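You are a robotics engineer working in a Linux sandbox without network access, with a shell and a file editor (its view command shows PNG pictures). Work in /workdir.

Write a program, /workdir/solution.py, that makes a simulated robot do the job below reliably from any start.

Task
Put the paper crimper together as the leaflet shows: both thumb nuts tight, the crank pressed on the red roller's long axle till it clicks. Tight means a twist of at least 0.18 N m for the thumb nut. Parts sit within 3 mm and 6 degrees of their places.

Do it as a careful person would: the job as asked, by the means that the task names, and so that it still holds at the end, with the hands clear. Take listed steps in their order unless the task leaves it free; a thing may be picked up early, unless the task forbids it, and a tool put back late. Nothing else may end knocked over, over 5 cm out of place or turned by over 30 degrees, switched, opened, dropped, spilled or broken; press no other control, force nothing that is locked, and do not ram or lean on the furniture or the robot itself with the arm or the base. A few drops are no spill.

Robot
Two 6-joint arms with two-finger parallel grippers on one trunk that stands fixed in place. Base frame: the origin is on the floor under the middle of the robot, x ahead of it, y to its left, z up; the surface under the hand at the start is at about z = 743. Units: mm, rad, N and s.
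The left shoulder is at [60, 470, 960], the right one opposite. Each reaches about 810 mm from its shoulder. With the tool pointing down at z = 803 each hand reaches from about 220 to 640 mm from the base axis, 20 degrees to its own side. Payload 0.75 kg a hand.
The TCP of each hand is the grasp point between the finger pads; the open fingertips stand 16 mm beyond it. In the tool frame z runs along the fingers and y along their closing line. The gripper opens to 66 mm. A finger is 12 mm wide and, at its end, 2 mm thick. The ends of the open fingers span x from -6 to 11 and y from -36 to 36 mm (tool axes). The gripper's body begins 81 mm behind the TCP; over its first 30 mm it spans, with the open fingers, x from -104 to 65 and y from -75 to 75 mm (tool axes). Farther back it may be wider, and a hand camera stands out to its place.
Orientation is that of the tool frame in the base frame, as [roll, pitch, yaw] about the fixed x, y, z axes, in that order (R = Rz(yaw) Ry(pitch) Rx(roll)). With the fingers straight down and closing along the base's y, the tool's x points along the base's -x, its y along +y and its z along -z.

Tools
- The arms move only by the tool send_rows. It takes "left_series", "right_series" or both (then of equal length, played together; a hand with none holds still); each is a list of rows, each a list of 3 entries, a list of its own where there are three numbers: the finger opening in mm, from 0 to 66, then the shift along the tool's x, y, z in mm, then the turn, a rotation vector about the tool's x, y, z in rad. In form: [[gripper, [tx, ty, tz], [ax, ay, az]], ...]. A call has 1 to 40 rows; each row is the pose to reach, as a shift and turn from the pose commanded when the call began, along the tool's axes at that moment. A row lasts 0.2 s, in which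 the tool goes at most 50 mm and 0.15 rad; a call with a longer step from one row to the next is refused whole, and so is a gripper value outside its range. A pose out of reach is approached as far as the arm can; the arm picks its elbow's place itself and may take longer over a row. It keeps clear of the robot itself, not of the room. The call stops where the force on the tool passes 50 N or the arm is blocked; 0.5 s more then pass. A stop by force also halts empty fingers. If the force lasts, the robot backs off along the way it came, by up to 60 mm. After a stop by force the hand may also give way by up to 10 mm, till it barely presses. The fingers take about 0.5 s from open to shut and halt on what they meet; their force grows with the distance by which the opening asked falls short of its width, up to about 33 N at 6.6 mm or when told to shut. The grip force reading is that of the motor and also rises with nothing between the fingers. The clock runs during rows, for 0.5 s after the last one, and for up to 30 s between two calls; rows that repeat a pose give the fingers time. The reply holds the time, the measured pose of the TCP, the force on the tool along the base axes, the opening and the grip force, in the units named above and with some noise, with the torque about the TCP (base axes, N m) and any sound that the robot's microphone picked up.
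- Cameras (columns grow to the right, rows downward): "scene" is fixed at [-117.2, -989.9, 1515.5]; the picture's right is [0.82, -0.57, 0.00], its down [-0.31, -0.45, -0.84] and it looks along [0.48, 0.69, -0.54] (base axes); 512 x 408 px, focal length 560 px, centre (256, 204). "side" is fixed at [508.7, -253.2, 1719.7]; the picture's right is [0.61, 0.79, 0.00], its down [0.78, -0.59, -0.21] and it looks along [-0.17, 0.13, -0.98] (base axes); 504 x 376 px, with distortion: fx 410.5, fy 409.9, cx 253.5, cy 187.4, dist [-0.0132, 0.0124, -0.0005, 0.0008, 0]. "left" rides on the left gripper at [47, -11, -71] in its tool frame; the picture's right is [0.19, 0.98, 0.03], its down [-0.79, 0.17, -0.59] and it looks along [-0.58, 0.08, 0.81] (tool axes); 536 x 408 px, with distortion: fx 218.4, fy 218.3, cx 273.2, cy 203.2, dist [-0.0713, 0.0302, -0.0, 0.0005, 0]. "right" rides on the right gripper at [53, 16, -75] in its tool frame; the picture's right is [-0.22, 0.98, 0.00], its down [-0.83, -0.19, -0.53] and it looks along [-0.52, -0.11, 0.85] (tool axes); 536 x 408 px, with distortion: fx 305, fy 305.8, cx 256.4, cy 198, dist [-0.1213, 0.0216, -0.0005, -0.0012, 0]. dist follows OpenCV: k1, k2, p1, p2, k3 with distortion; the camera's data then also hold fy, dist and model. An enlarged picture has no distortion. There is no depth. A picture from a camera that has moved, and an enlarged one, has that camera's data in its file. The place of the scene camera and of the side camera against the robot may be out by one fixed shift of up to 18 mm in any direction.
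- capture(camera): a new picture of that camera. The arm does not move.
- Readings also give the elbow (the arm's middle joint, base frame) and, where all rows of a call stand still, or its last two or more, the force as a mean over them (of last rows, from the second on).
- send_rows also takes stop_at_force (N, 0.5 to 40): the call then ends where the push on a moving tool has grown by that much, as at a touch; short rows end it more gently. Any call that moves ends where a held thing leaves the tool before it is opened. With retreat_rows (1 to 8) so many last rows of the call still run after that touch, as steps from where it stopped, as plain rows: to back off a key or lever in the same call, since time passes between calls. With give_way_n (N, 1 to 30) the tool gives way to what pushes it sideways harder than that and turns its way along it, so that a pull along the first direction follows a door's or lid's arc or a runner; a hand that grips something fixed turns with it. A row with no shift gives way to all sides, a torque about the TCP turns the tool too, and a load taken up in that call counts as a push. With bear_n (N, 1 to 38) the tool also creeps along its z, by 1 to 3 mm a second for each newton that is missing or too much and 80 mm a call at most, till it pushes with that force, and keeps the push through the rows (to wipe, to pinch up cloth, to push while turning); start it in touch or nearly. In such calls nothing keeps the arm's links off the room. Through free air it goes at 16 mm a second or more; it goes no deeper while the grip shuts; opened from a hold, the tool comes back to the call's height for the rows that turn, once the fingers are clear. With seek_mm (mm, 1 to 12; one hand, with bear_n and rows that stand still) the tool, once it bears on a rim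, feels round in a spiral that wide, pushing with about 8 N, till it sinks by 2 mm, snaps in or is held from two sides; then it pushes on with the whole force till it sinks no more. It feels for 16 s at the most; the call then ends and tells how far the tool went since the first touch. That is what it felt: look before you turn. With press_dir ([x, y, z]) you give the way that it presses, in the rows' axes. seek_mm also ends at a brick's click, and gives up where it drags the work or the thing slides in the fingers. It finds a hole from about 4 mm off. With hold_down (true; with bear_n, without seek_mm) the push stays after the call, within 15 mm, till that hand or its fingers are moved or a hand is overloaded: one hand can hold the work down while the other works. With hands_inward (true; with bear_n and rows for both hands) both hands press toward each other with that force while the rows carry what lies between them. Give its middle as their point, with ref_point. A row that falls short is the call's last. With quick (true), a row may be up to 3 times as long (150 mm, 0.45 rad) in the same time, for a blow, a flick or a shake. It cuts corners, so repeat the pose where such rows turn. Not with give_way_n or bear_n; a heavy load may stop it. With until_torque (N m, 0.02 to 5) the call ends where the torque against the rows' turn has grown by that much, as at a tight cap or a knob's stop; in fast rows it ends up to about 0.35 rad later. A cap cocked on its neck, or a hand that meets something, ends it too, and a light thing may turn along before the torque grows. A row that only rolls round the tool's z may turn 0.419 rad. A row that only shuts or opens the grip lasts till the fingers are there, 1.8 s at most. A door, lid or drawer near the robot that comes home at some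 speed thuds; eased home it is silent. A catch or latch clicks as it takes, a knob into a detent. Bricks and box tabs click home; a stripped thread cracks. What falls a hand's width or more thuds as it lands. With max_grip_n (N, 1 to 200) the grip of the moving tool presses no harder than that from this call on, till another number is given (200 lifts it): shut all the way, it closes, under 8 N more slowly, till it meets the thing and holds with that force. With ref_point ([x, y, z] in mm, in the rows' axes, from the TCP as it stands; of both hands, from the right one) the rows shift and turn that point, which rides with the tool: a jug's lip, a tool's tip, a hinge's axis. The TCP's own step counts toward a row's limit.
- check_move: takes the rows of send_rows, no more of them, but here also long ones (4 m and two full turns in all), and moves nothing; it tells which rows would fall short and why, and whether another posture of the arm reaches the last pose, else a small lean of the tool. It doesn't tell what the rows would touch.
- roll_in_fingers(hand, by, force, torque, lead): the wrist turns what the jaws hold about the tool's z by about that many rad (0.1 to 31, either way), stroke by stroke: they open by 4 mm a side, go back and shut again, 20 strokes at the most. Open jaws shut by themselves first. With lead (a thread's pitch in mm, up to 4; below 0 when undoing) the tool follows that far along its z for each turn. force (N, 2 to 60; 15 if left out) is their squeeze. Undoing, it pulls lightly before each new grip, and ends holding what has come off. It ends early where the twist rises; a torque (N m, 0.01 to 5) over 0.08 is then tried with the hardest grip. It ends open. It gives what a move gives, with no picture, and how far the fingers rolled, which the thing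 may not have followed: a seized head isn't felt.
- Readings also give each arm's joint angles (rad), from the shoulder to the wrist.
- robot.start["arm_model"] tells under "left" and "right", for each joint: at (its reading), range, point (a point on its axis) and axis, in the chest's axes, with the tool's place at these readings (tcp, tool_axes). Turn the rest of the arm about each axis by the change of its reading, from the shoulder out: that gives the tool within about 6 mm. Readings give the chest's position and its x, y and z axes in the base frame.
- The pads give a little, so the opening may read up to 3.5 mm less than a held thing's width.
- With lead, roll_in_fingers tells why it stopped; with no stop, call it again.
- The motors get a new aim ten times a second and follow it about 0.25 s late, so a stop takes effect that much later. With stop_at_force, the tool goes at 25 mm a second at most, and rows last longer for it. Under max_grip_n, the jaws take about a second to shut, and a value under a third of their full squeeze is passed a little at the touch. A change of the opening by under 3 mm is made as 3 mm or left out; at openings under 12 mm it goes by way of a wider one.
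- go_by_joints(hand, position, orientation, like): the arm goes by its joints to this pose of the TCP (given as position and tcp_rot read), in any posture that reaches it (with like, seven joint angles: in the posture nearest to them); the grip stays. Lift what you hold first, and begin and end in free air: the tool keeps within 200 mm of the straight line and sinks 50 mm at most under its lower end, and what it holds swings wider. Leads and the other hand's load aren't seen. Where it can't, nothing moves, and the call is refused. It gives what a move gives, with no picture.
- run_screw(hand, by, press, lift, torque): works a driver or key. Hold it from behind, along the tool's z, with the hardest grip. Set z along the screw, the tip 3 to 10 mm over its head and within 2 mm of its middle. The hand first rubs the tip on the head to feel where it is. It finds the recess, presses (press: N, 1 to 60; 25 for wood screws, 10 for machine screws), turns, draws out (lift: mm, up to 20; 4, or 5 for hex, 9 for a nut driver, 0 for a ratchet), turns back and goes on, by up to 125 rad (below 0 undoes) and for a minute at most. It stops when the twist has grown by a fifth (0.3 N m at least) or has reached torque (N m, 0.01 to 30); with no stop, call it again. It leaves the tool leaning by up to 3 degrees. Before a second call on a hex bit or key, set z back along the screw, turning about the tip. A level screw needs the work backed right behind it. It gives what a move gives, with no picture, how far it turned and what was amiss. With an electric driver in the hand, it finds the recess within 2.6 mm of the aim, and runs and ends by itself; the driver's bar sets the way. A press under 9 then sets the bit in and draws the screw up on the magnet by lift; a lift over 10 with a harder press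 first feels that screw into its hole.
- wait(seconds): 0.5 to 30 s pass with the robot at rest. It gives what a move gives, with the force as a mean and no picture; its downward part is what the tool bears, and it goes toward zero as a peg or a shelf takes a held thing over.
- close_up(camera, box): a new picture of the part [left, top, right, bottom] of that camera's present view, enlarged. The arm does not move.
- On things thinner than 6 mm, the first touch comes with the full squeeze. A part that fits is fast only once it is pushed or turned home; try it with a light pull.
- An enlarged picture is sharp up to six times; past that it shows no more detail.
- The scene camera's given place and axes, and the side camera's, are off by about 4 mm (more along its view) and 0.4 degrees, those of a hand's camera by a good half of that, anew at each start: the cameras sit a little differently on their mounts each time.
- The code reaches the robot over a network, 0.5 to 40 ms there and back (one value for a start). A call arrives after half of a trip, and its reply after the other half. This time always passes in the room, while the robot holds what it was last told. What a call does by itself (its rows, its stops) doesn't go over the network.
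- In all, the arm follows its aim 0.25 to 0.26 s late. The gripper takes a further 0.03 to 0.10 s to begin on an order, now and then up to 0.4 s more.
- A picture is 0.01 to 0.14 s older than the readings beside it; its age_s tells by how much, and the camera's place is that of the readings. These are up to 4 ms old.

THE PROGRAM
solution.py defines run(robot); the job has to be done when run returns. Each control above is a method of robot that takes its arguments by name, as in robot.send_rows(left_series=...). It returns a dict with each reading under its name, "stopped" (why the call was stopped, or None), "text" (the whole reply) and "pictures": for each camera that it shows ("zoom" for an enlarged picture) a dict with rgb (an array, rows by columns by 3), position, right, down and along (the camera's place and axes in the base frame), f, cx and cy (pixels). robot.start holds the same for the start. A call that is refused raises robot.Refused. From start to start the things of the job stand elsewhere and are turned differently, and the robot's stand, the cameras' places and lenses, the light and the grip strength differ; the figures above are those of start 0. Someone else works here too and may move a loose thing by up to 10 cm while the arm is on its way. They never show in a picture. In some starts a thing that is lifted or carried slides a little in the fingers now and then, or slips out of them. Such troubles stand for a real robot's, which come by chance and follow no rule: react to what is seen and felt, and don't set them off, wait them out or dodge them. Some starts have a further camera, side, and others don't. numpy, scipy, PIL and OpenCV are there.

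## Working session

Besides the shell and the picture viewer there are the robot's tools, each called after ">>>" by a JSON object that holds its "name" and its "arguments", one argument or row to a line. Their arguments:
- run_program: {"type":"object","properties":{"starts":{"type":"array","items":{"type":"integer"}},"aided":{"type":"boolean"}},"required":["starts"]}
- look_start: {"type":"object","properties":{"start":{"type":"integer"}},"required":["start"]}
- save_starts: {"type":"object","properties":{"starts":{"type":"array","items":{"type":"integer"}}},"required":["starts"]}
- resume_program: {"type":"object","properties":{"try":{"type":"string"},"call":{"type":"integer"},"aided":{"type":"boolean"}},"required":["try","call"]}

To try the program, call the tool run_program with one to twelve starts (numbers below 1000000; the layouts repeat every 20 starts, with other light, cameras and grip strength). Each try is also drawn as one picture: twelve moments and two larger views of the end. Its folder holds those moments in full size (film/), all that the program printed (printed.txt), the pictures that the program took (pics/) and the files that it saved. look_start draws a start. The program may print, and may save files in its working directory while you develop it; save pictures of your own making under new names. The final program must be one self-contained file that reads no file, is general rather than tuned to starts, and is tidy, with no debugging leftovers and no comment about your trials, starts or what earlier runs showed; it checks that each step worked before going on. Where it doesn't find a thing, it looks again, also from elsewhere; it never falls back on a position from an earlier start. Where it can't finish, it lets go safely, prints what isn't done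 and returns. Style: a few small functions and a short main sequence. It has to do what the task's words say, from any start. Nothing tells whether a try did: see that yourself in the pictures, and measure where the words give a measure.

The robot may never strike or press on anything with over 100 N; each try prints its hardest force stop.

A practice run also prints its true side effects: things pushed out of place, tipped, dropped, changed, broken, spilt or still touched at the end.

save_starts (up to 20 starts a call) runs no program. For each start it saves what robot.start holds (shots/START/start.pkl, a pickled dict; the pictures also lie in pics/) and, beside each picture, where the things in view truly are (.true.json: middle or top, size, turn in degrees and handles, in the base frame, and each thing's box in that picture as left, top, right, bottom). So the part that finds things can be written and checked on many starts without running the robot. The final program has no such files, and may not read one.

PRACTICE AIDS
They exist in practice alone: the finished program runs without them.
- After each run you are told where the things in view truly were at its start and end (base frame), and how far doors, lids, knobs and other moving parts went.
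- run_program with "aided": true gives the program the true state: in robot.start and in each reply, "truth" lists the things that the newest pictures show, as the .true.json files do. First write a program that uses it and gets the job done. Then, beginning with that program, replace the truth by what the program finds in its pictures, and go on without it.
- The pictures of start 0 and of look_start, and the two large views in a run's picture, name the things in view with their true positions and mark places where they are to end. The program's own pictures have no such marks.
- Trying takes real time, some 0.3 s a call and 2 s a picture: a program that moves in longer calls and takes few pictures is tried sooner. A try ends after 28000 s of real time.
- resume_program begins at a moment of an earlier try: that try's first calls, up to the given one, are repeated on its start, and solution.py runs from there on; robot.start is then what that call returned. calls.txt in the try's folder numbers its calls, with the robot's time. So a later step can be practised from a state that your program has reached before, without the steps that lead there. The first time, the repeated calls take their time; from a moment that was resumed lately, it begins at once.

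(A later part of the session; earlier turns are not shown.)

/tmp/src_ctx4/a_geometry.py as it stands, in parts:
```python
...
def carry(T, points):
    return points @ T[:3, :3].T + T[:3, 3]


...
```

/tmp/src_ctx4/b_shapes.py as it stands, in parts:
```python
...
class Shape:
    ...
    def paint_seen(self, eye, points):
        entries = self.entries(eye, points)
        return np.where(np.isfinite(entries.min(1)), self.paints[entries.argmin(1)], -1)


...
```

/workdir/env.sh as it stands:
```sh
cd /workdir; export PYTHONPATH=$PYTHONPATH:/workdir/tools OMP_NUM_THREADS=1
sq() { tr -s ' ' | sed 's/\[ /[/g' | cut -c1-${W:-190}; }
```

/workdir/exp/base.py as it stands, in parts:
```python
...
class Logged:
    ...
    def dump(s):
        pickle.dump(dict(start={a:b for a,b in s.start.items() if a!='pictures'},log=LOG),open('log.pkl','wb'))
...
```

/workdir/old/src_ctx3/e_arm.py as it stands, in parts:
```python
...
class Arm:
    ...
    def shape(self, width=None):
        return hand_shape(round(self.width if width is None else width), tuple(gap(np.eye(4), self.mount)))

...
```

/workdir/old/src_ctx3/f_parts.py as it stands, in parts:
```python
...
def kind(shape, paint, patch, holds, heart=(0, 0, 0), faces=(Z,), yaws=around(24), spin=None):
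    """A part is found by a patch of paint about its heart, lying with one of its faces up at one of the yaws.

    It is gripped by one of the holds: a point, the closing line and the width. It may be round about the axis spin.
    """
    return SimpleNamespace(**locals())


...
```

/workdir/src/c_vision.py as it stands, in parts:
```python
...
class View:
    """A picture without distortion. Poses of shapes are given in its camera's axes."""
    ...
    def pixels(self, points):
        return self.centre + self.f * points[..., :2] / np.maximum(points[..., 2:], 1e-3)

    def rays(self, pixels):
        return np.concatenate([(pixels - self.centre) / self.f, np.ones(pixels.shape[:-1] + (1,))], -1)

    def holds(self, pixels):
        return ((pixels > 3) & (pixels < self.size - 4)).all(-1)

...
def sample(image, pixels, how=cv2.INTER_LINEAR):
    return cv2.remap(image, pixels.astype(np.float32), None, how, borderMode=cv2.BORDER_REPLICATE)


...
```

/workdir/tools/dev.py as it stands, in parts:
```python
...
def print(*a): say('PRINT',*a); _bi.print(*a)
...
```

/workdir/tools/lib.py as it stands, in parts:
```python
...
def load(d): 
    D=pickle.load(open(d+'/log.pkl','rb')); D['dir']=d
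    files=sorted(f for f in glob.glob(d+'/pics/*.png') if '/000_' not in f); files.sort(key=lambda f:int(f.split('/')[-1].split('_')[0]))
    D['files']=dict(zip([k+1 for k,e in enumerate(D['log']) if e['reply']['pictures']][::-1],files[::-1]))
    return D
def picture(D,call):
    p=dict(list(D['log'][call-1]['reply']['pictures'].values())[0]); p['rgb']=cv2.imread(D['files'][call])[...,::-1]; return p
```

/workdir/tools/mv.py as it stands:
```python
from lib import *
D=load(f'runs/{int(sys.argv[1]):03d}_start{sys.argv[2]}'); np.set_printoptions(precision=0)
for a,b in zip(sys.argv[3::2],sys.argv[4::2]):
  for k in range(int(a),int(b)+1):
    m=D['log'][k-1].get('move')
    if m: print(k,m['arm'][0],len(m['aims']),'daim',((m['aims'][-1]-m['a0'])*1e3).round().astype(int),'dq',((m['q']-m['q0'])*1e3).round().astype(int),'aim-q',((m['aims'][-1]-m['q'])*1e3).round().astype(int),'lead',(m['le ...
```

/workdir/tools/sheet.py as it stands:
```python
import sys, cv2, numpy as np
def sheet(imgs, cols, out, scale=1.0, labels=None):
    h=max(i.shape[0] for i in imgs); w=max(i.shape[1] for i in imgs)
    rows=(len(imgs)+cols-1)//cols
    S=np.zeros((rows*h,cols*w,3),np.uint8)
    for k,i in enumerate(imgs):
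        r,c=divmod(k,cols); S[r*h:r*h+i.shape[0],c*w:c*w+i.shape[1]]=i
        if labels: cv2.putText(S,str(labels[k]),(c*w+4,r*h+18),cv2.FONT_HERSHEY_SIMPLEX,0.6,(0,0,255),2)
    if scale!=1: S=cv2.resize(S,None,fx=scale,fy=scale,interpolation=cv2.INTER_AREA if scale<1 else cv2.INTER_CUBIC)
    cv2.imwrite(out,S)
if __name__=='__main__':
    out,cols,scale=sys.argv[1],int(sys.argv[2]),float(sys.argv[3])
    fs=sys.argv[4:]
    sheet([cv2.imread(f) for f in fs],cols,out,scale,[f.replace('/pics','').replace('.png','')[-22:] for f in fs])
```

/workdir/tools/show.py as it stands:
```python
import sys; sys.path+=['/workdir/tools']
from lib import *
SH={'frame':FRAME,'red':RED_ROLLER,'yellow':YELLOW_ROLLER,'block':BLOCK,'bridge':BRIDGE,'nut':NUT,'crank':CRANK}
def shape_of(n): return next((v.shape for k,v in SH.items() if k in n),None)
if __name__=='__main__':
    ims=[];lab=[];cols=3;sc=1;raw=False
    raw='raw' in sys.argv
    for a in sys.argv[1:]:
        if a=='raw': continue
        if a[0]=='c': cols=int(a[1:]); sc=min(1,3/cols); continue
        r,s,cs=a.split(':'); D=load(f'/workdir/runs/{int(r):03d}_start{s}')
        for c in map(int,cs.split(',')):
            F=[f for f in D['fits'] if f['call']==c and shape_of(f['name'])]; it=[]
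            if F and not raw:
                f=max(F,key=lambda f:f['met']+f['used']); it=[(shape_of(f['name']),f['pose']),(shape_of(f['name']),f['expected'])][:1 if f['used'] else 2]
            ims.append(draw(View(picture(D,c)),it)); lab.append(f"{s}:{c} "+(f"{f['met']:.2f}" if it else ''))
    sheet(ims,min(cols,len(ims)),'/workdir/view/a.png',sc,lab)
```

```bash
. /workdir/env.sh; tools/lg 20 126 | grep -E "red|SLID|PRINT" | head -20; tools/ev 20 123 | tail -22; tools/ev 20 120 | grep -B3 -A3 "PRINT"
```

```text
[40] examine red roller [365. 155. 762.] 0.68 0.68
[154] PRINT Trouble: not found: red roller
[237] PRINT Trouble: not found: red roller
[320] PRINT Trouble: not found: red roller
[320] PRINT Not fitted: red roller, yellow roller, first block, second block, bridge, first nut, second nut, crank
[293] PLAN bridge right [600.6 -141.3 752.7] lean [0.7 -28.8] [-28.5 -0] seat [347 -19]
[340] PLAN first nut right [376.5 -182.1 747.9] lean [0 -0] [0 0] seat [386 -69]
[471] PLAN second nut right [497.5 -243.1 748] lean [-9.2 -3.6] [-4.9 8.6] seat [314 28]
[501] TEXT : [-4.1, -3.8, -6.1]| 2 (right hand): it sank and bears again, or is held from two sides*
[505] TEXT : [-3.4, -0.2, -2.4]
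[517] MISSED False second nut by left ['0.21/1.00', '0.21/1.00', '0.20/1.00']
[519] MISSED False second nut by left ['0.22/1.00', '0.30/1.00', '0.22/0.99']
[521] MISSED False second nut by left ['0.19/1.00', '0.18/1.00', '0.24/1.00']
[523] MISSED False second nut by left ['0.18/1.00', '0.18/1.00', '0.18/1.00']
[523] SITS second nut False let go at [0.9 0.4 3 0.1 1.7 2.2] seen [0.9 0.4 3 0.1 1.7 2.2]
[523] PRINT Trouble: the second nut isn't in its seat
[534] MISSED False second nut by left ['0.17/1.00', '0.22/1.00', '0.16/1.00']
[536] MISSED False second nut by left ['0.19/1.00', '0.19/1.00', '0.28/1.00']
[654] PRINT Trouble: not found: second nut
[746] MISSED False second nut by left ['0.20/1.00', '0.20/1.00', '0.13/1.00']
[749] MISSED False second nut by left ['0.09/1.00', '0.09/1.00', '0.09/1.00']
[752] MISSED False second nut by left ['0.34/1.00', '0.34/1.00', '0.38/1.00']
[755] MISSED False second nut by left ['0.17/1.00', '0.17/1.00', '0.14/1.00']
[755] PLAN second nut left [187.9 265.8 753.3] up [1 0 -0] lean [42.6 10.2] [31.7 -18.3] seat [313 30]
[757] MISSED False second nut by left ['0.22/1.00', '0.21/1.00', '0.21/1.00']
[757] PRINT Trouble: the second nut isn't where it was
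[757] PRINT Not fitted: second nut, crank
[342] PLAN bridge right [501.3 -365 763.8] lean [-0.5 0.3] [0 -0] seat [337 -99]
[390] PLAN first nut right [518.1 -87.1 759.2] lean [-6.4 -7.6] [-4.9 8.6] seat [326 -36]
[516] TEXT  1 (right hand): the held thing left the tool*
[516] PRINT Trouble: the right arm stopped:  1 (right hand): the held thing left the tool; the commanded pose is now the measured one
[565] PLAN second nut right [535.2 -209.9 759.4] lean [0 0] [0 0] seat [342 -162]
[726] MISSED False crank by left ['0.03/1.00', '0.05/1.00', '0.05/1.00']
[728] MISSED False crank by left ['0.04/1.00', '0.04/1.00', '0.05/1.00']
```

```bash
. /workdir/env.sh; tools/lg 20 123 471 512 | cut -c1-130; python tools/show.py 20:123:482,485,488,490,497,500,504,508 20:126:40 c3
```

```text
[471] saw nut met 0.80 shown 1.00 chi 1 off [0.4 -0.5 1. 0.1 -0.1 -13.3]
[471] PLAN second nut right [497.5 -243.1 748.] up [0. 0. 1.] w 24.4 lean [-9.2 -3.6] [-4.9 8.6] seat [314. 28.]
[473] saw nut met 0.82 shown 1.00 chi 0 off [-0.3 0. 0.9 -0.1 -0. -31.4]
[474] glide [-1. -0.5 -0.8 0.2 0.1 -0.2] [-4. -3. 3.]
[475] saw nut met 0.86 shown 1.00 chi 1 off [-0.5 -0.2 1.1 -0. 0.2 2.8]
[476] glide [-1.2 -0.4 -0.8 0.1 0.2 -0.2] [-6. -2. 3.]
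[477] glide [-0.3 -0.1 0.4 0. 0.1 -0.1] [-5. -4. 3.]
[478] glide [-0.9 -0. -1. -0. 0.2 -0.] [-5. -3. 4.]
[479] grip 23.0
[480] glide [2.5 0.5 1.5 0.2 -0.4 0.4] [2. 3. -5.]
[482] saw nut met 0.80 shown 0.78 chi 1 off [-0.2 0.1 1.2 -0.7 -0.1 0.5]
[483] saw frame met 0.85 shown 0.30 chi 5 off [0. -0.2 0.4 -0.3 0. 0.]
[485] saw frame met 0.81 shown 0.67 chi 2 off [0.4 -0. -0.6 -0.1 0.1 0.1]
[486] glide [-0.6 -0.4 -0.2 -0.3 -0. -0.3] [1. 1. 2.]
[487] glide [-0.1 0.4 -1.3 0.1 -0.2 0.1] [-0. 1. 2.]
[488] saw nut met 0.91 shown 0.74 chi 0 off [0.5 0.3 0.5 -0.3 0.2 0.]
[489] saw frame met 0.85 shown 0.23 chi 3 off [-0.2 -0.1 0.3 -0.1 0. -0.1]
[490] saw nut met 0.81 shown 0.71 chi 0 off [-0.6 -0.2 0.7 -0.5 -0. -0.]
[491] glide [0.2 0. -0. 0.1 -0.2 0.1] [0. 1. 2.]
[492] glide [0. -1.1 -1.7 -0.4 0.2 -0.2] [0. 0. 2.]
[493] glide [-0.3 -1.2 -2. -0.3 0.2 -0.] [4. 8. -1.]
[494] glide [1.2 0.5 1.5 0.3 -0.2 -0.3] [4. 10. -2.]
[495] glide [-0.3 -0.4 1. 0.1 -0. 0.1] [-1. -2. -1.]
[496] glide [-0.1 -1.3 1.2 -0. -0.1 0.] [-0. 0. 3.]
[497] glide [0.7 1. 2.6 0.3 -0.3 -0.] [-1. -2. 1.]
[498] glide [1.1 1.5 7.2 0.6 -0.4 -0.] [0. -0. 10.]
[499] saw frame met 0.82 shown 0.65 chi 0 off [-0.3 0.1 -0.4 -0. 0.1 0.]
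[500] saw nut met 0.83 shown 0.74 chi 1 off [0.4 0.9 0.9 -0.1 0.5 0.1]
[501] TEXT the right tool went since the first touch: [-4.1, -3.8, -6.1]|stopped in row 2 (right hand): it sank and bears again, o
[502] glide [-0.3 0.1 7.4 0.3 0.1 -0.1] [-7. -14. -2.]
[503] saw frame met 0.83 shown 0.65 chi 1 off [-0.9 2.3 -0.6 0.9 0. 1.3]
[504] saw nut met 0.83 shown 0.73 chi 0 off [0.7 0.4 1. -0.6 1.3 0.2]
[505] TEXT the right tool went since the first touch: [-3.4, -0.2, -2.4]
[506] glide [-0.2 3.2 4. 0.9 -0.2 -0.3] [-11. -5. 8.]
[507] saw frame met 0.83 shown 0.65 chi 1 off [2.3 0.2 -0.6 -0.9 0. -2.4]
[508] saw nut met 0.84 shown 0.71 chi 1 off [0.8 0.3 1.4 -0.9 1.9 -0.1]
[510] glide [4.6 -1.3 -6.6 -0.2 -0.1 -0.4] [-1. 9. -4.]
[511] glide [29.7 -18.6 -6.1 -0.8 -0.6 -2.8] [1. 1. -4.]Traceback (most recent call last):
  File "/workdir/tools/show.py", line 16, in <module>
    ims.append(draw(View(picture(D,c)),it)); lab.append(f"{s}:{c} "+(f"{f['met']:.2f}" if it else ''))
                         ~~~~~~~^^^^^
  File "/workdir/tools/lib.py", line 34, in picture
    p=dict(list(D['log'][call-1]['reply']['pictures'].values())[0]); p['rgb']=cv2.imread(D['files'][call])[...,::-1]; return p
           ~~~~~~~~~~~~~~~~~~~~~~~~~~~~~~~~~~~~~~~~~~~~~~~~~~~~^^^
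IndexError: list index out of range
```

View /workdir/view/a.png

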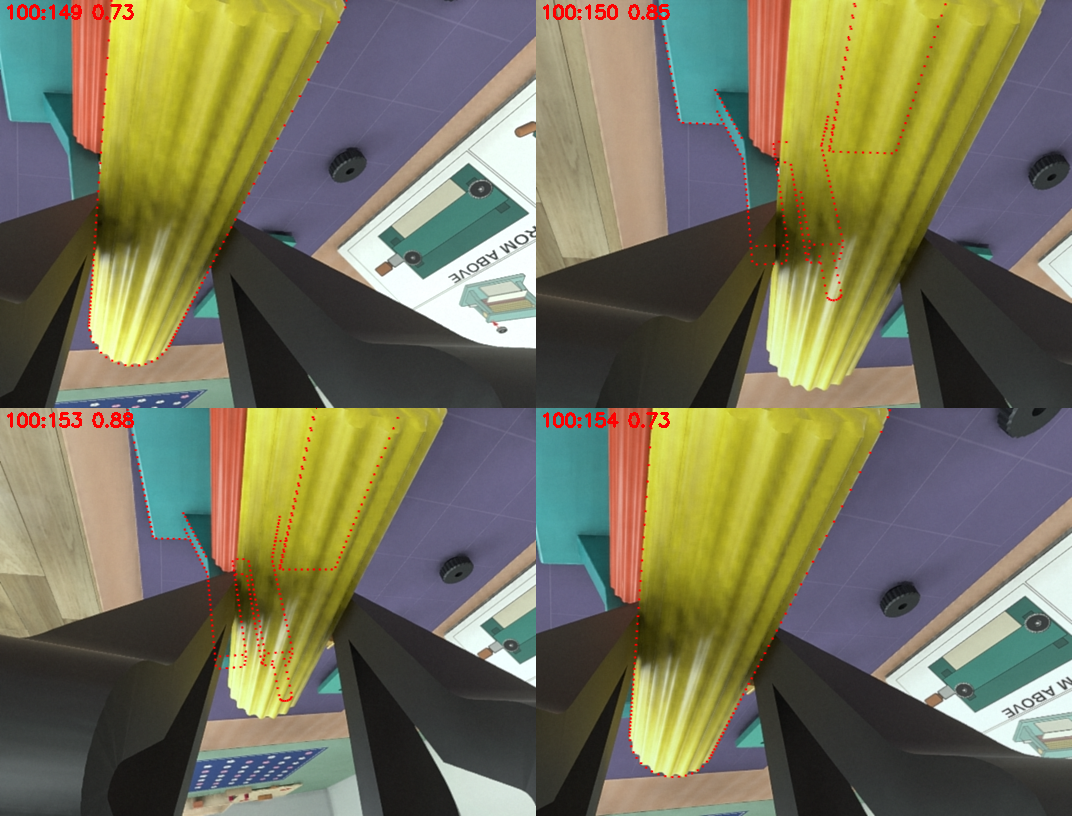

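```bash
. /workdir/env.sh; python tools/show.py 20:123:488,500,504,508,517 20:126:40 c3 raw && echo ok
```

```text
ok
```

View /workdir/view/a.png

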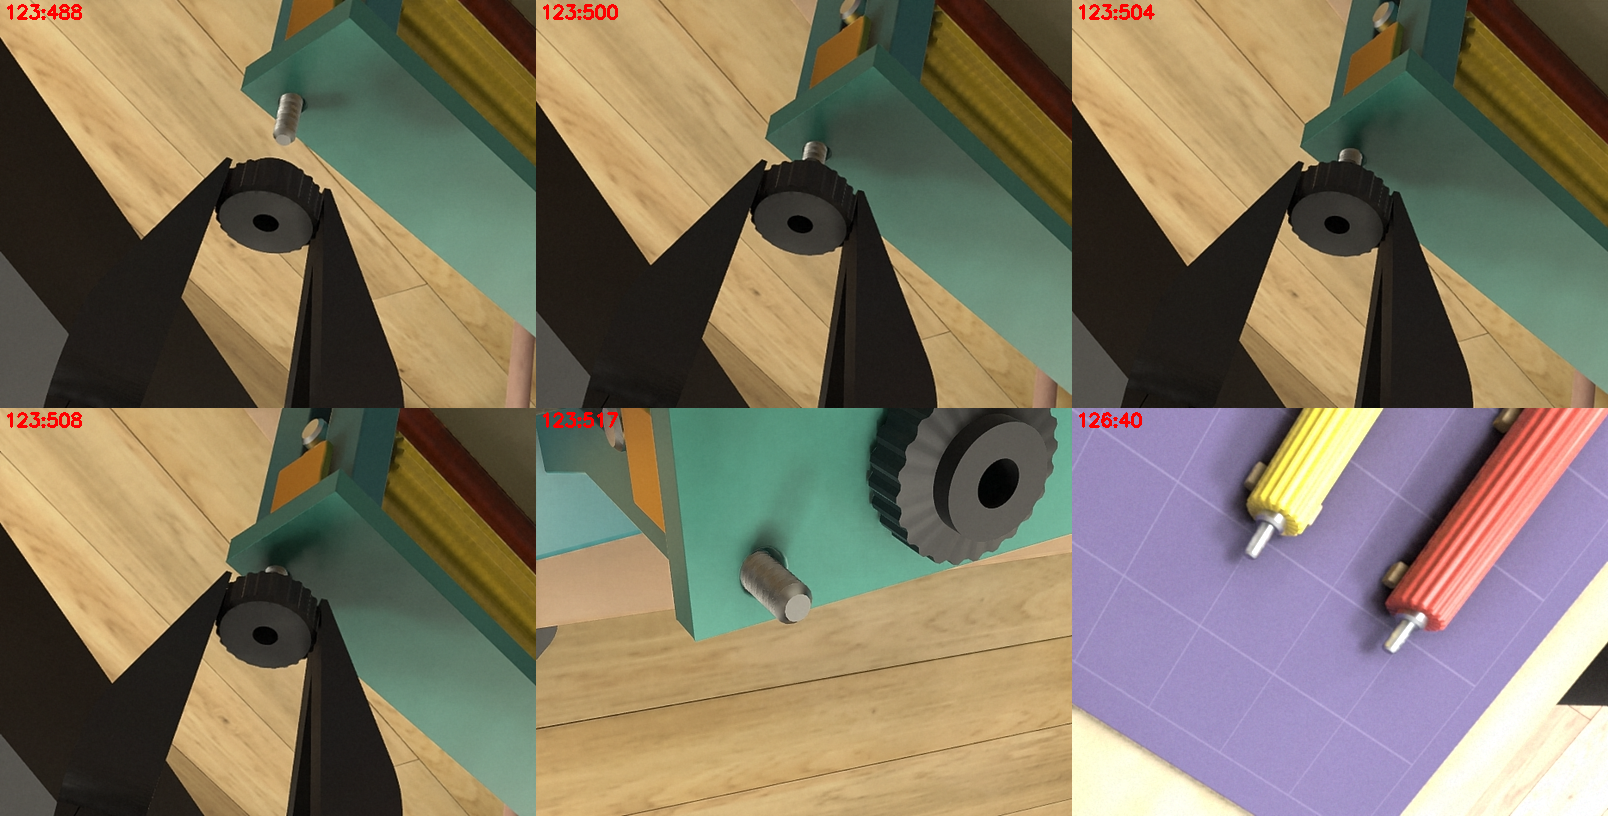

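```bash
. /workdir/env.sh; python tools/mv.py 20 123 501 514; python - <<'E'
from lib import *
D=load('runs/020_start123')
for k in range(505,513):
    e=D['log'][k-1]; r=e['reply']
    if e['call']=='send_rows': print(k,r['right_position'],r['left_position'],r['right_force'],r['left_force'],r['right_gripper_width'],r.get('heard'),r['time_s'])
print(D['log'][510]['reply']['text'][-600:]); print(D['log'][510]['args']); print(D['log'][510]['move']['q'])
E
tools/lg 20 126 0 70 | grep -E "examine" | cut -c1-80
```

```text
501 r 2 daim [0 0 0 0 0 0] dq [  2 -14  47   4 -34  -9] aim-q [ -4  17 -42  -1  27   5] lead [  0 -20  -9  -1   1   1]
502 r 3 daim [ -5  18 -46  -8  22  12] dq [ -3  13 -37   0  29   7] aim-q [-2  5 -9 -8 -7  5] lead [  0 -20  -9  -1   1   1]
505 r 2 daim [0 0 0 0 0 0] dq [ -3 -28  71  17 -94 -48] aim-q [  1  33 -81 -25  87  53] lead [  0 -20  -9  -1   1   1]
506 r 5 daim [ -3  25 -64 -11  75  22] dq [  1  26 -53  -3  62  23] aim-q [ -4  -1 -12  -8  13  -1] lead [  0 -20  -9  -1   1   1]
509 r 2 daim [0 0 0 0 0 0] dq [-6  8 -6 -4  6 -1] aim-q [ 2 -9 -5 -4  7  0] lead [  0 -20  -9  -1   1   1]
510 r 3 daim [  0 -51 -12   4  27   0] dq [ -7 -14  -2  -3  19   0] aim-q [  9 -46 -15   3  15  -1] lead [  0 -20  -9  -1   1   1]
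511 r 4 daim [ -5 -59 -23  -2  85  -2] dq [-56 -69  -8 -13  84  -7] aim-q [ 61 -36 -30  15  16   4] lead [  0 -20  -9  -1   1   1]
512 l 19 daim [  462  -821   888   517  -253 -1627] dq [  462  -822   876   504  -242 -1620] aim-q [ -4  -1   7   6 -13  -1] lead [ -1 -11  -4  -2  -2   2]
514 r 17 daim [-1124  -997   803    98   362  -182] dq [-1112 -1018   771    96   361  -177] aim-q [ 49 -15   2  17  17  -1] lead [  0 -20  -9  -1   1   1]
505 [312.0, 25.9, 875.2] [409.4, 194.1, 1073.9] [-8.7, -2.0, 11.0] [2.4, -0.2, 0.4] 23.0 None 808.5
506 [312.7, 26.2, 875.6] [409.4, 194.1, 1073.9] [-11.4, -4.6, 8.2] [1.0, -0.5, 1.0] 23.0 None 810.1
509 [316.3, 24.3, 872.9] [409.4, 194.1, 1073.9] [-9.6, -2.4, 3.2] [0.9, 0.2, 0.3] 31.1 None 811.8
510 [319.4, 20.5, 881.1] [409.4, 194.1, 1073.9] [-1.2, 9.3, -4.3] [0.8, -0.3, -0.3] 30.8 None 813.0
511 [344.3, -5.4, 919.3] [409.4, 194.1, 1073.9] [0.6, 0.9, -3.5] [0.2, 0.5, -0.6] 29.9 None 814.3
512 [344.3, -5.2, 920.2] [296.6, 470.2, 1077.0] [0.3, 0.7, -3.5] [4.7, -1.2, 2.9] 29.9 None 818.8
ft_gripper_width: 66.0
left_grip_force: 0.1
left_joint angles: [0.457, 0.405, 0.0, 1.051, 0.51, 1.852, -1.62]
left_elbow: [215.0, 394.0, 1212.1]
right_position: [344.3, -5.4, 919.3]
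right_tcp_rot: [-3.058, 0.164, -2.22]
right_force: [0.6, 0.9, -3.5]
right_moment: [0.12, -0.05, 0.01]
right_gripper_width: 29.9
right_grip_force: 0.1
right_joint angles: [1.061, 0.606, 0.0, 1.155, -0.113, 1.232, 0.176]
right_elbow: [167.1, -278.0, 1172.9]
right joints allow a turn about the tool's z of: [2.793, -3.142]
chest position: [0.0, 0.2, 960.0]
chest axes: [[1.0, 0.0, 0.0], [0.0, 1.0, 0.0], [0.0, 0.0, 1.0]]
{'right_series': [[30.0, [-0.2403133016175616, -3.6340719018080563, 6.918281544059937], [0.0035039583766305676, 0.0026623492850738326, 0.003288744460194058]], [30.0, [0.015609857431797991, -4.745131552434771, -8.065124622123676], [0.004286955162534594, 0.002579321579328736, 0.005101354388381739]], [30.0, [0.2735298308714391, -5.859057463084696, -23.048064872893406], [0.005079302972844831, 0.0025002996285583977, 0.006983286013313539]], [30.0, [0.5354537733247753, -6.964177707728538, -38.03035672945646], [0.005822584539955767, 0.0024355315507327236, 0.00904078252105991]]]}
[ 1.06  0.8   0.96 -0.11  1.23  0.17]
[9] examine frame [468. -172. 756.] 0.70 1.00
[26] examine yellow roller [448. 150. 762.] 0.59 0.52
[27] examine yellow roller [452. 115. 762.] 0.56 0.54
[28] examine yellow roller [258. 52. 762.] 0.29 1.00
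[29] examine crank [440. 158. 762.] 0.23 0.82
[30] examine crank [465. 152. 762.] 0.21 0.88
[31] examine crank [262. 275. 762.] 0.19 1.00
[32] examine first block [440. 158. 762.] 0.18 1.00
[33] examine first block [462. 152. 762.] 0.22 1.00
[34] examine first block [438. 300. 762.] 0.23 1.00
[35] examine first nut [260. 270. 762.] 0.32 1.00
[36] examine first nut [245. 180. 762.] 0.37 1.00
[37] examine first nut [522. 108. 762.] 0.23 1.00
[40] examine red roller [365. 155. 762.] 0.68 0.68
[41] examine yellow roller [452. 145. 762.] 0.54 0.53
[42] examine yellow roller [370. 160. 762.] 0.63 0.73
[43] examine crank [458. 152. 762.] 0.18 1.00
[44] examine first block [458. 152. 762.] 0.43 1.00
[45] examine first nut [462. 160. 762.] 0.46 1.00
[48] examine crank [460. 152. 762.] 0.23 1.00
[49] examine crank [530. 102. 762.] 0.59 1.00
[50] examine first block [460. 152. 762.] 0.44 1.00
[51] examine first block [445. 68. 762.] 0.33 1.00
[52] examine first nut [245. 122. 762.] 0.40 1.00
[53] examine first nut [465. 150. 762.] 0.51 1.00
[54] examine first nut [458. 92. 762.] 0.57 1.00
[57] examine first block [460. 162. 762.] 0.26 1.00
[58] examine first block [440. 292. 762.] 0.11 1.00
[59] examine first block [512. 280. 762.] 0.13 1.00
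[60] examine second nut [225. 32. 762.] 0.26 1.00
[61] examine second nut [228. -12. 762.] 0.21 1.00
[62] examine second nut [238. 70. 762.] 0.37 1.00
[69] examine bridge [495. -378. 762.] 0.78 1.00
[70] examine first block [382. -335. 762.] 0.72 1.00
```

```bash
. /workdir/env.sh; tools/lg 20 120 490 518 | cut -c1-90 | tr '\n' ';' | sed 's/stopped in row//g; s/the torque grew by the amount asked//g'; echo; cat > exp/t23.py <<'E'
from lib import *
from show import SH
import collections
out=[]
for d in sorted(glob.glob('runs/0[0-9][0-9]_*')):
    try: D=load(d)
    except Exception: continue
    if int(d[5:8])<9 or not D.get('exams'): continue
    truth=D['start'].get('truth',[])
    for e in D['exams']:
        f=e['rec']
        if not f or f['met']<0.42 or f['call']>140: continue
        key=next(k for k in SH if k in e['name']); kind=SH[key]
        word={'frame':'frame','red':'red','yellow':'yellow','block':'block','bridge':'bridge','nut':'nut','crank':'crank'}[key]
        p=(f['cam']@f['pose'])[:2,3]
        dist=min([norm(np.array(t['centre'][:2])-p) for t in truth if word in t['name']] or [999])
        try: view=View(picture(D,f['call']))
        except Exception: continue
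        T=f['pose']; back=inv(T)
        u=view.pixels(carry(T,kind.shape.corners)); g=np.moveaxis(np.mgrid[u[:,0].min():u[:,0].max():30j,u[:,1].min():u[:,1].max():30j],0,-1).reshape(-1,2)
        g=g[view.holds(g)]; g=g[kind.shape.paint_seen(back[:3,3],carry(back,view.rays(g)))==kind.paint]
        if len(g)<5: continue
        L=sample(view.logs,g[None])[0]; m=np.median(np.c_[L[:,0]-L[:,1],L[:,2]-L[:,1],L.max(1)],0)
        out.append((key,dist<35,f['met'],*m,np.median(view.logs.max(2)),d[5:],f['call']))
pickle.dump(out,open('/tmp/col.pkl','wb'))
for key in SH:
    A=np.array([o[2:7] for o in out if o[0]==key and o[1]])
    print(key,len(A),'met',np.percentile(A[:,0],[0,10,50]),'hue',np.percentile(np.degrees(np.arctan2(A[:,2],A[:,1])),[0,50,100]).round(),'sat',np.percentile(np.hypot(A[:,1],A[:,2]),[0,50,100]),'val',np.percentile(A[:,3]-A[:,4],[0,50,100]))
    F=sorted([o for o in out if o[0]==key and not o[1]],key=lambda o:-o[2]); print('  false',len(F),[f"{o[2]:.2f} h{np.degrees(np.arctan2(o[4],o[3])):.0f} s{np.hypot(o[3],o[4]):.2f} v{o[5]-o[6]:.1f}" for o in F[:9]])
E
python exp/t23.py
```

```text
[491] saw nut met 0.78 shown 1.00 chi 2 off [-2.2 -1.3 -2. 1. -0.3 -0.5];[492] grip 23.1;[493] TEXT  3 (right hand): *;[493] roll -2.1 -0.19;[495] roll -2.08 0.23;[496] roll -2.02 0.23;[497] roll -1.97 0.35;[498] roll -1.92 0.34;[502] saw nut met 0.81 shown 1.00 chi 0 off [-1.1 -0.4 -1.4 0.9 -0.6 -0.3];[503] glide [-1. 0.9 3. 0.7 -0.1 1.3] [-2. -5. -3.];[504] glide [0.4 -0.1 3.9 0.3 -0.3 1.1] [-3. -7. -3.];[505] glide [-0.7 1.2 4.5 0.6 -0.1 0.7] [-4. -6. -2.];[506] glide [1.2 1.4 6.5 0.5 -0.5 0.4] [0. 1. 0.];[507] glide [0.4 2.9 6.4 0.9 -0.3 0.3] [2. 2. 2.];[508] glide [2.3 1.6 6.3 0.8 -0.6 -0.1] [-1. 1. 2.];[509] grip 23.1;[511] roll -2.36 0.12;[512] roll -2.28 -0.16;[513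] roll -2.22 -0.1;[514] roll -2.16 -0.01;[515] roll -2.11 0.04;[516] TEXT  1 (right hand): the held thing left the tool*;[516] PRINT Trouble: the right arm stopped:  1 (right hand): the held thing ;[518] grip 0.0;
frame 11 met [0.66 0.7  0.8 ] hue [-179.  168.  179.] sat [0.25 0.55 0.61] val [-0.56 -0.05  0.33]
  false 0 []
red 9 met [0.64 0.66 0.71] hue [-20.  -5.   9.] sat [0.44 0.74 1.09] val [0.22 0.46 0.65]
  false 0 []
yellow 15 met [0.54 0.57 0.65] hue [-91. -87. -68.] sat [0.04 0.22 1.06] val [-0.62  0.38  0.68]
  false 2 ['0.63 h-9 s0.61 v0.2', '0.47 h-65 s0.31 v0.3']
block 18 met [0.71 0.72 0.81] hue [-87. -63. -53.] sat [0.27 0.44 0.61] val [-0.38  0.13  0.46]
  false 5 ['0.59 h-88 s0.77 v0.4', '0.58 h-71 s0.39 v0.2', '0.46 h-73 s0.18 v0.4', '0.44 h-89 s0.78 v0.4', '0.43 h-87 s0.76 v0.4']
bridge 17 met [0.52 0.81 0.86] hue [-179. -175.  180.] sat [0.05 0.56 0.68] val [-0.67  0.05  0.34]
  false 9 ['0.64 h-32 s0.13 v-0.9', '0.56 h-64 s0.31 v0.2', '0.53 h51 s0.30 v0.0', '0.50 h52 s0.30 v-0.1', '0.46 h-65 s0.29 v0.2', '0.46 h52 s0.30 v-0.0', '0.43 h-65 s0.27 v0.3', '0.42 h-35 s0.18 v-0.6', '0.42 h52 s0.30 v0.1']
nut 22 met [0.44 0.58 0.75] hue [-179.   33.  174.] sat [0.02 0.05 0.08] val [-1.1  -0.53 -0.35]
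  false 9 ['0.66 h25 s0.07 v-1.1', '0.57 h-87 s0.73 v0.4', '0.51 h-81 s0.70 v0.2', '0.48 h-49 s0.29 v-0.6', '0.46 h-71 s0.38 v-0.4', '0.44 h-58 s0.39 v-0.6', '0.44 h32 s0.13 v-0.1', '0.44 h-77 s0.54 v-0.2', '0.43 h-76 s0.54 v-0.2']
crank 11 met [0.57 0.59 0.66] hue [-63. -53. -29.] sat [0.33 0.56 0.73] val [0.14 0.4  0.44]
  false 3 ['0.80 h-64 s0.35 v0.3', '0.49 h-75 s1.16 v0.3', '0.47 h19 s0.04 v0.9']
```

```bash
. /workdir/env.sh; python tools/mv.py 20 120 499 510; python - <<'E'
import pickle,numpy as np
out=pickle.load(open('/tmp/col.pkl','rb'))
for o in out:
    if o[1] and ((o[0] in('yellow','bridge','frame') and np.hypot(o[3],o[4])<0.3) or o[2]<0.6) or (not o[1] and o[2]>0.6): print(o[0],o[1],f"{o[2]:.2f} h{np.degrees(np.arctan2(o[4],o[3])):.0f} s{np.hypot(o[3],o[4]):.2f} v{o[5]-o[6]:.1f}",o[7],o[8])
E
```

```text
499 r 3 daim [  0 -32 -13  -1  -4 -63] dq [ 1 -1  1 -2 -1  4] aim-q [  0 -21  -6   4   0  -2] lead [  1 -22  -4   2  -1   2]
500 r 2 daim [0 0 0 0 0 0] dq [  0  -6   0   1  -1 -25] aim-q [  1 -15  -6   3   1  23] lead [  1 -22  -4   2  -1   2]
501 r 2 daim [   0    0    0    0    0 -485] dq [   1   -1   -1    5   -2 -479] aim-q [  0 -14  -5  -2   3  17] lead [  1 -22  -4   2  -1   2]
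503 r 2 daim [  0  15 -11  -2   7   6] dq [ 1 -1  0 -2  3 -1] aim-q [  1   2 -17  -6  10  28] lead [  1 -22  -4   2  -1   2]
504 r 2 daim [-3  1 -1 -1  3  3] dq [-1  1 -5 -7  7  4] aim-q [ -2   2 -13   0   5  27] lead [  1 -21  -5   0   1   6]
505 r 2 daim [ 3  2 -1  6  0  7] dq [ 1  0 -1  7 -1  4] aim-q [  0   4 -13  -1   5  29] lead [  1 -19  -6   1   1  12]
506 r 2 daim [-2  1  0 -7  1  5] dq [ 0  0 -7 -8  5  7] aim-q [-2  5 -5  0  2 27] lead [  1 -18  -6  -1   2  17]
507 r 2 daim [ 0  1 14  6 -8  2] dq [ 0  1 -1  7 -3  1] aim-q [-3  5 10  0 -4 28] lead [  1 -17  -4   1   0  19]
508 r 2 daim [ 0  1  1 -6  0  1] dq [-2 -2  3 -6 -3  6] aim-q [-1  9  8 -1  0 24] lead [  0 -15  -3  -1   0  20]
509 r 2 daim [0 0 0 0 0 0] dq [-1  1 -1 -1  1 -1] aim-q [ 0  8  9  1 -1 24] lead [  1 -14  -1   0   1  20]
510 r 1 daim [ 1  8  8  0  3 -4] dq [0 0 0 0 0 0] aim-q [ 1 16 16  0  2 20] lead [  1 -14  -1   0   1  20]
bridge False 0.64 h-32 s0.13 v-0.9 017_start65 13
bridge True 0.52 h-173 s0.55 v0.1 017_start65 50
nut True 0.59 h26 s0.07 v-1.0 017_start65 101
nut False 0.66 h25 s0.07 v-1.1 017_start65 102
crank True 0.57 h-53 s0.73 v0.4 017_start65 108
yellow True 0.70 h-89 s0.23 v0.4 018_start87 28
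bridge True 0.86 h-33 s0.05 v-0.6 018_start87 55
nut True 0.58 h31 s0.03 v-0.6 018_start87 60
yellow True 0.61 h-68 s0.22 v0.4 019_start109 27
yellow True 0.71 h-89 s0.23 v0.4 019_start87 31
bridge True 0.84 h-27 s0.05 v-0.7 019_start87 63
frame True 0.79 h168 s0.25 v0.3 020_start122 14
yellow True 0.64 h-71 s0.07 v0.2 020_start122 32
crank False 0.80 h-64 s0.35 v0.3 020_start122 35
nut True 0.44 h95 s0.05 v-0.5 020_start122 41
yellow True 0.68 h-87 s0.08 v0.3 020_start122 46
yellow True 0.64 h-75 s0.10 v0.3 020_start122 47
yellow True 0.65 h-90 s0.05 v0.4 020_start122 58
yellow True 0.65 h-83 s0.07 v0.4 020_start122 59
nut True 0.46 h96 s0.06 v-0.8 020_start122 74
yellow True 0.59 h-89 s0.06 v-0.6 020_start126 26
yellow True 0.56 h-89 s0.04 v-0.3 020_start126 27
yellow True 0.54 h-90 s0.34 v0.2 020_start126 41
yellow False 0.63 h-9 s0.61 v0.2 020_start126 42
crank True 0.59 h-29 s0.35 v0.1 020_start126 49
bridge True 0.78 h180 s0.30 v0.3 020_start126 69
```

```bash
. /workdir/env.sh; cat > exp/t24.py <<'E'
from lib import *
np.set_printoptions(precision=0)
for d in ['runs/020_start120','runs/020_start122','runs/019_start109']:
    D=load(d); L=D['log']; acc={'left':[],'right':[]}; last={}; base={'left':[],'right':[]}
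    for k,e in enumerate(L):
        m=e.get('move')
        if m:
            last[m['arm']]=m
            if e['reply'].get('stopped'): acc[m['arm']].append(((m['a0']-m['q'])*1e3)[1:3].round().astype(int).tolist())
        if e['call']=='go_by_joints':
            a=e['args']['hand']; m=last[a]; r=(m['aims'][-1]-m['q'])*1e3
            if acc[a]: print(d[-3:],k,a[0],r.round().astype(int),'usual',np.mean(base[a],0).round().astype(int),acc[a])
            else: base[a].append(r)
            acc[a]=[]
E
python exp/t24.py; python tools/mv.py 20 120 470 498 | cut -c1-150 | tr -s ' '
```

```text
120 520 r [ 14  -2  -4 -15   7  21] usual [ -2 -14  -2  -1   3  -1] [[-33, -8], [17, 5]]
120 556 r [ 12 -54  33 -14  21  58] usual [ -2 -14  -2  -1   3  -1] [[-22, -18]]
120 687 r [ 16 -33  22 -13  14  47] usual [ -2 -14  -2  -1   3   0] [[-24, -10]]
120 718 r [ 20 -74  49 -23  20  77] usual [ -2 -14  -2  -1   3   0] [[-9, -1]]
120 799 l [-25   6 -16  27  17 -21] usual [  2 -11   0   2   2  -1] [[-49, 69]]
122 487 r [ 21 -49  27 -25  18  51] usual [ -2 -14  -2  -2   3   1] [[-23, -5]]
122 612 r [ 18 -33  15 -19  21  51] usual [ -3 -14  -2  -2   3   1] [[-7, -4]]
122 650 r [ 22 -54  30 -28  25  61] usual [ -3 -14  -2  -2   3   1] [[-6, -5]]
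122 699 l [-10 -11   3  20  11 -19] usual [  2 -10  -1   0   4   0] [[-26, 72], [-43, 66]]
109 165 l [ -37   36 -104   24   68  -24] usual [ -1 -12   0   4   2  -1] [[-8, -13]]
109 389 r [ 22 -26  19 -19   9  47] usual [ -3 -12   2   0   3   2] [[-27, -11]]
109 506 l [-22  21 -24  22   6  -8] usual [ -1 -13   1   4   2  -3] [[-21, -1]]
109 546 l [-26   4 -17  24  17 -21] usual [ -1 -13   1   4   2  -3] [[-16, 46]]
109 617 l [-13   1  -8  18   9  -6] usual [ -1 -13   1   4   2  -3] [[-37, 50]]
470 r 2 daim [ -3 19 -10 -7 6 -1] dq [-1 0 -1 -9 0 -3] aim-q [ -3 -6 -16 0 5 -1] lead [ 0 -21 -4 0 -1 2]
471 r 2 daim [0 0 0 0 0 0] dq [ 0 1 -2 1 2 -2] aim-q [ -3 -8 -14 -2 3 1] lead [ 0 -21 -5 1 -1 2]
472 r 33 daim [ 0 0 0 0 0 4800] dq [ 1 5 -6 -1 4 4793] aim-q [ -4 -12 -8 -1 -1 9] lead [ 0 -21 -5 1 -1 2]
473 r 2 daim [0 0 0 0 0 0] dq [-2 -1 2 0 -1 1] aim-q [ -2 -12 -9 -1 1 8] lead [ 0 -21 -5 1 -1 2]
474 r 12 daim [ 0 0 0 0 0 -4799] dq [ -1 1 -3 0 2 -4785] aim-q [ -1 -13 -6 0 -1 -5] lead [ 0 -21 -5 1 -1
476 r 2 daim [0 0 0 0 0 0] dq [ 1 1 -3 -2 1 -2] aim-q [ -2 -12 -7 0 1 0] lead [ 0 -21 -5 1 -1 2]
477 r 33 daim [ 0 0 0 0 0 4800] dq [ 5 1 0 0 -2 4792] aim-q [ -7 -13 -7 -1 2 8] lead [ 0 -21 -5 1 -1 2]
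478 r 2 daim [0 0 0 0 0 0] dq [-6 0 0 1 2 2] aim-q [ -1 -14 -6 -2 1 7] lead [ 0 -21 -5 1 -1 2]
479 r 13 daim [ 0 0 0 0 0 -4800] dq [ 0 0 0 -3 1 -4786] aim-q [ -1 -14 -6 1 0 -7] lead [ 0 -21 -5 1 -1
481 r 2 daim [0 0 0 0 0 0] dq [ 2 1 -2 -4 1 1] aim-q [ -3 -14 -5 1 0 -7] lead [ 0 -21 -5 1 -1 2]
482 r 33 daim [ 0 0 0 0 0 4800] dq [ 7 2 0 7 -1 4786] aim-q [ -9 -16 -5 -6 1 7] lead [ 0 -21 -5 1 -1 2]
483 r 2 daim [0 0 0 0 0 0] dq [-4 1 -1 -8 1 4] aim-q [ -5 -16 -4 2 0 3] lead [ 0 -21 -5 1 -1 2]
484 r 12 daim [ 0 0 0 0 0 -4800] dq [ -3 -1 1 2 1 -4792] aim-q [ -2 -15 -5 1 -1 -5] lead [ 0 -21 -5 1 -1
486 r 2 daim [ 7 -26 13 2 -10 -1] dq [ 2 -2 2 -3 -4 -1] aim-q [ 4 -39 4 2 -6 -1] lead [ 0 -21 -5 1 -1 2]
487 r 2 daim [0 0 0 0 0 0] dq [ 3 -2 3 0 -4 1] aim-q [ 2 -37 1 2 -2 -1] lead [ 1 -22 -4 2 -1 2]
488 r 33 daim [ 0 0 0 0 0 4800] dq [ 6 -3 7 6 0 4793] aim-q [ -4 -33 -6 -4 -2 6] lead [ 1 -22 -4 2 -1 2]
489 r 2 daim [0 0 0 0 0 0] dq [ 0 -1 4 -6 -8 3] aim-q [ -4 -32 -10 2 7 3] lead [ 1 -22 -4 2 -1 2]
490 r 12 daim [ 0 0 0 0 0 -4799] dq [ -4 0 -2 4 7 -4788] aim-q [ -1 -33 -9 -1 0 -8] lead [ 1 -22 -4 2 -1
492 r 2 daim [0 0 0 0 0 0] dq [ 1 1 -3 -4 1 -5] aim-q [ -1 -33 -8 0 1 -2] lead [ 1 -22 -4 2 -1 2]
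493 r 33 daim [ 0 0 0 0 0 4800] dq [ 0 0 0 0 0 303] aim-q [ -1 -33 -8 0 1 4495] lead [ 1 -22 -4 2 -1 2]
494 r 1 daim [ 1 7 13 2 -1 2] dq [ 0 -3 5 0 -6 -5] aim-q [ 1 10 8 2 5 7] lead [ 1 -22 -4 2 -1 2]
495 r 1 daim [ 0 0 0 0 0 60] dq [ 0 0 0 -1 0 19] aim-q [ 0 10 8 2 4 48] lead [ 1 -22 -4 2 -1 2]
496 r 1 daim [ 0 0 0 0 0 60] dq [ 0 1 -1 0 2 58] aim-q [ 1 9 9 2 2 50] lead [ 1 -22 -4 2 -1 2]
497 r 1 daim [ 0 0 0 0 0 60] dq [ 0 -1 2 0 -2 52] aim-q [ 1 10 8 2 4 59] lead [ 1 -22 -4 2 -1 2]
498 r 1 daim [ 0 0 0 0 0 60] dq [ 0 0 -1 0 1 54] aim-q [ 1 10 8 2 2 65] lead [ 1 -22 -4 2 -1 2]
```

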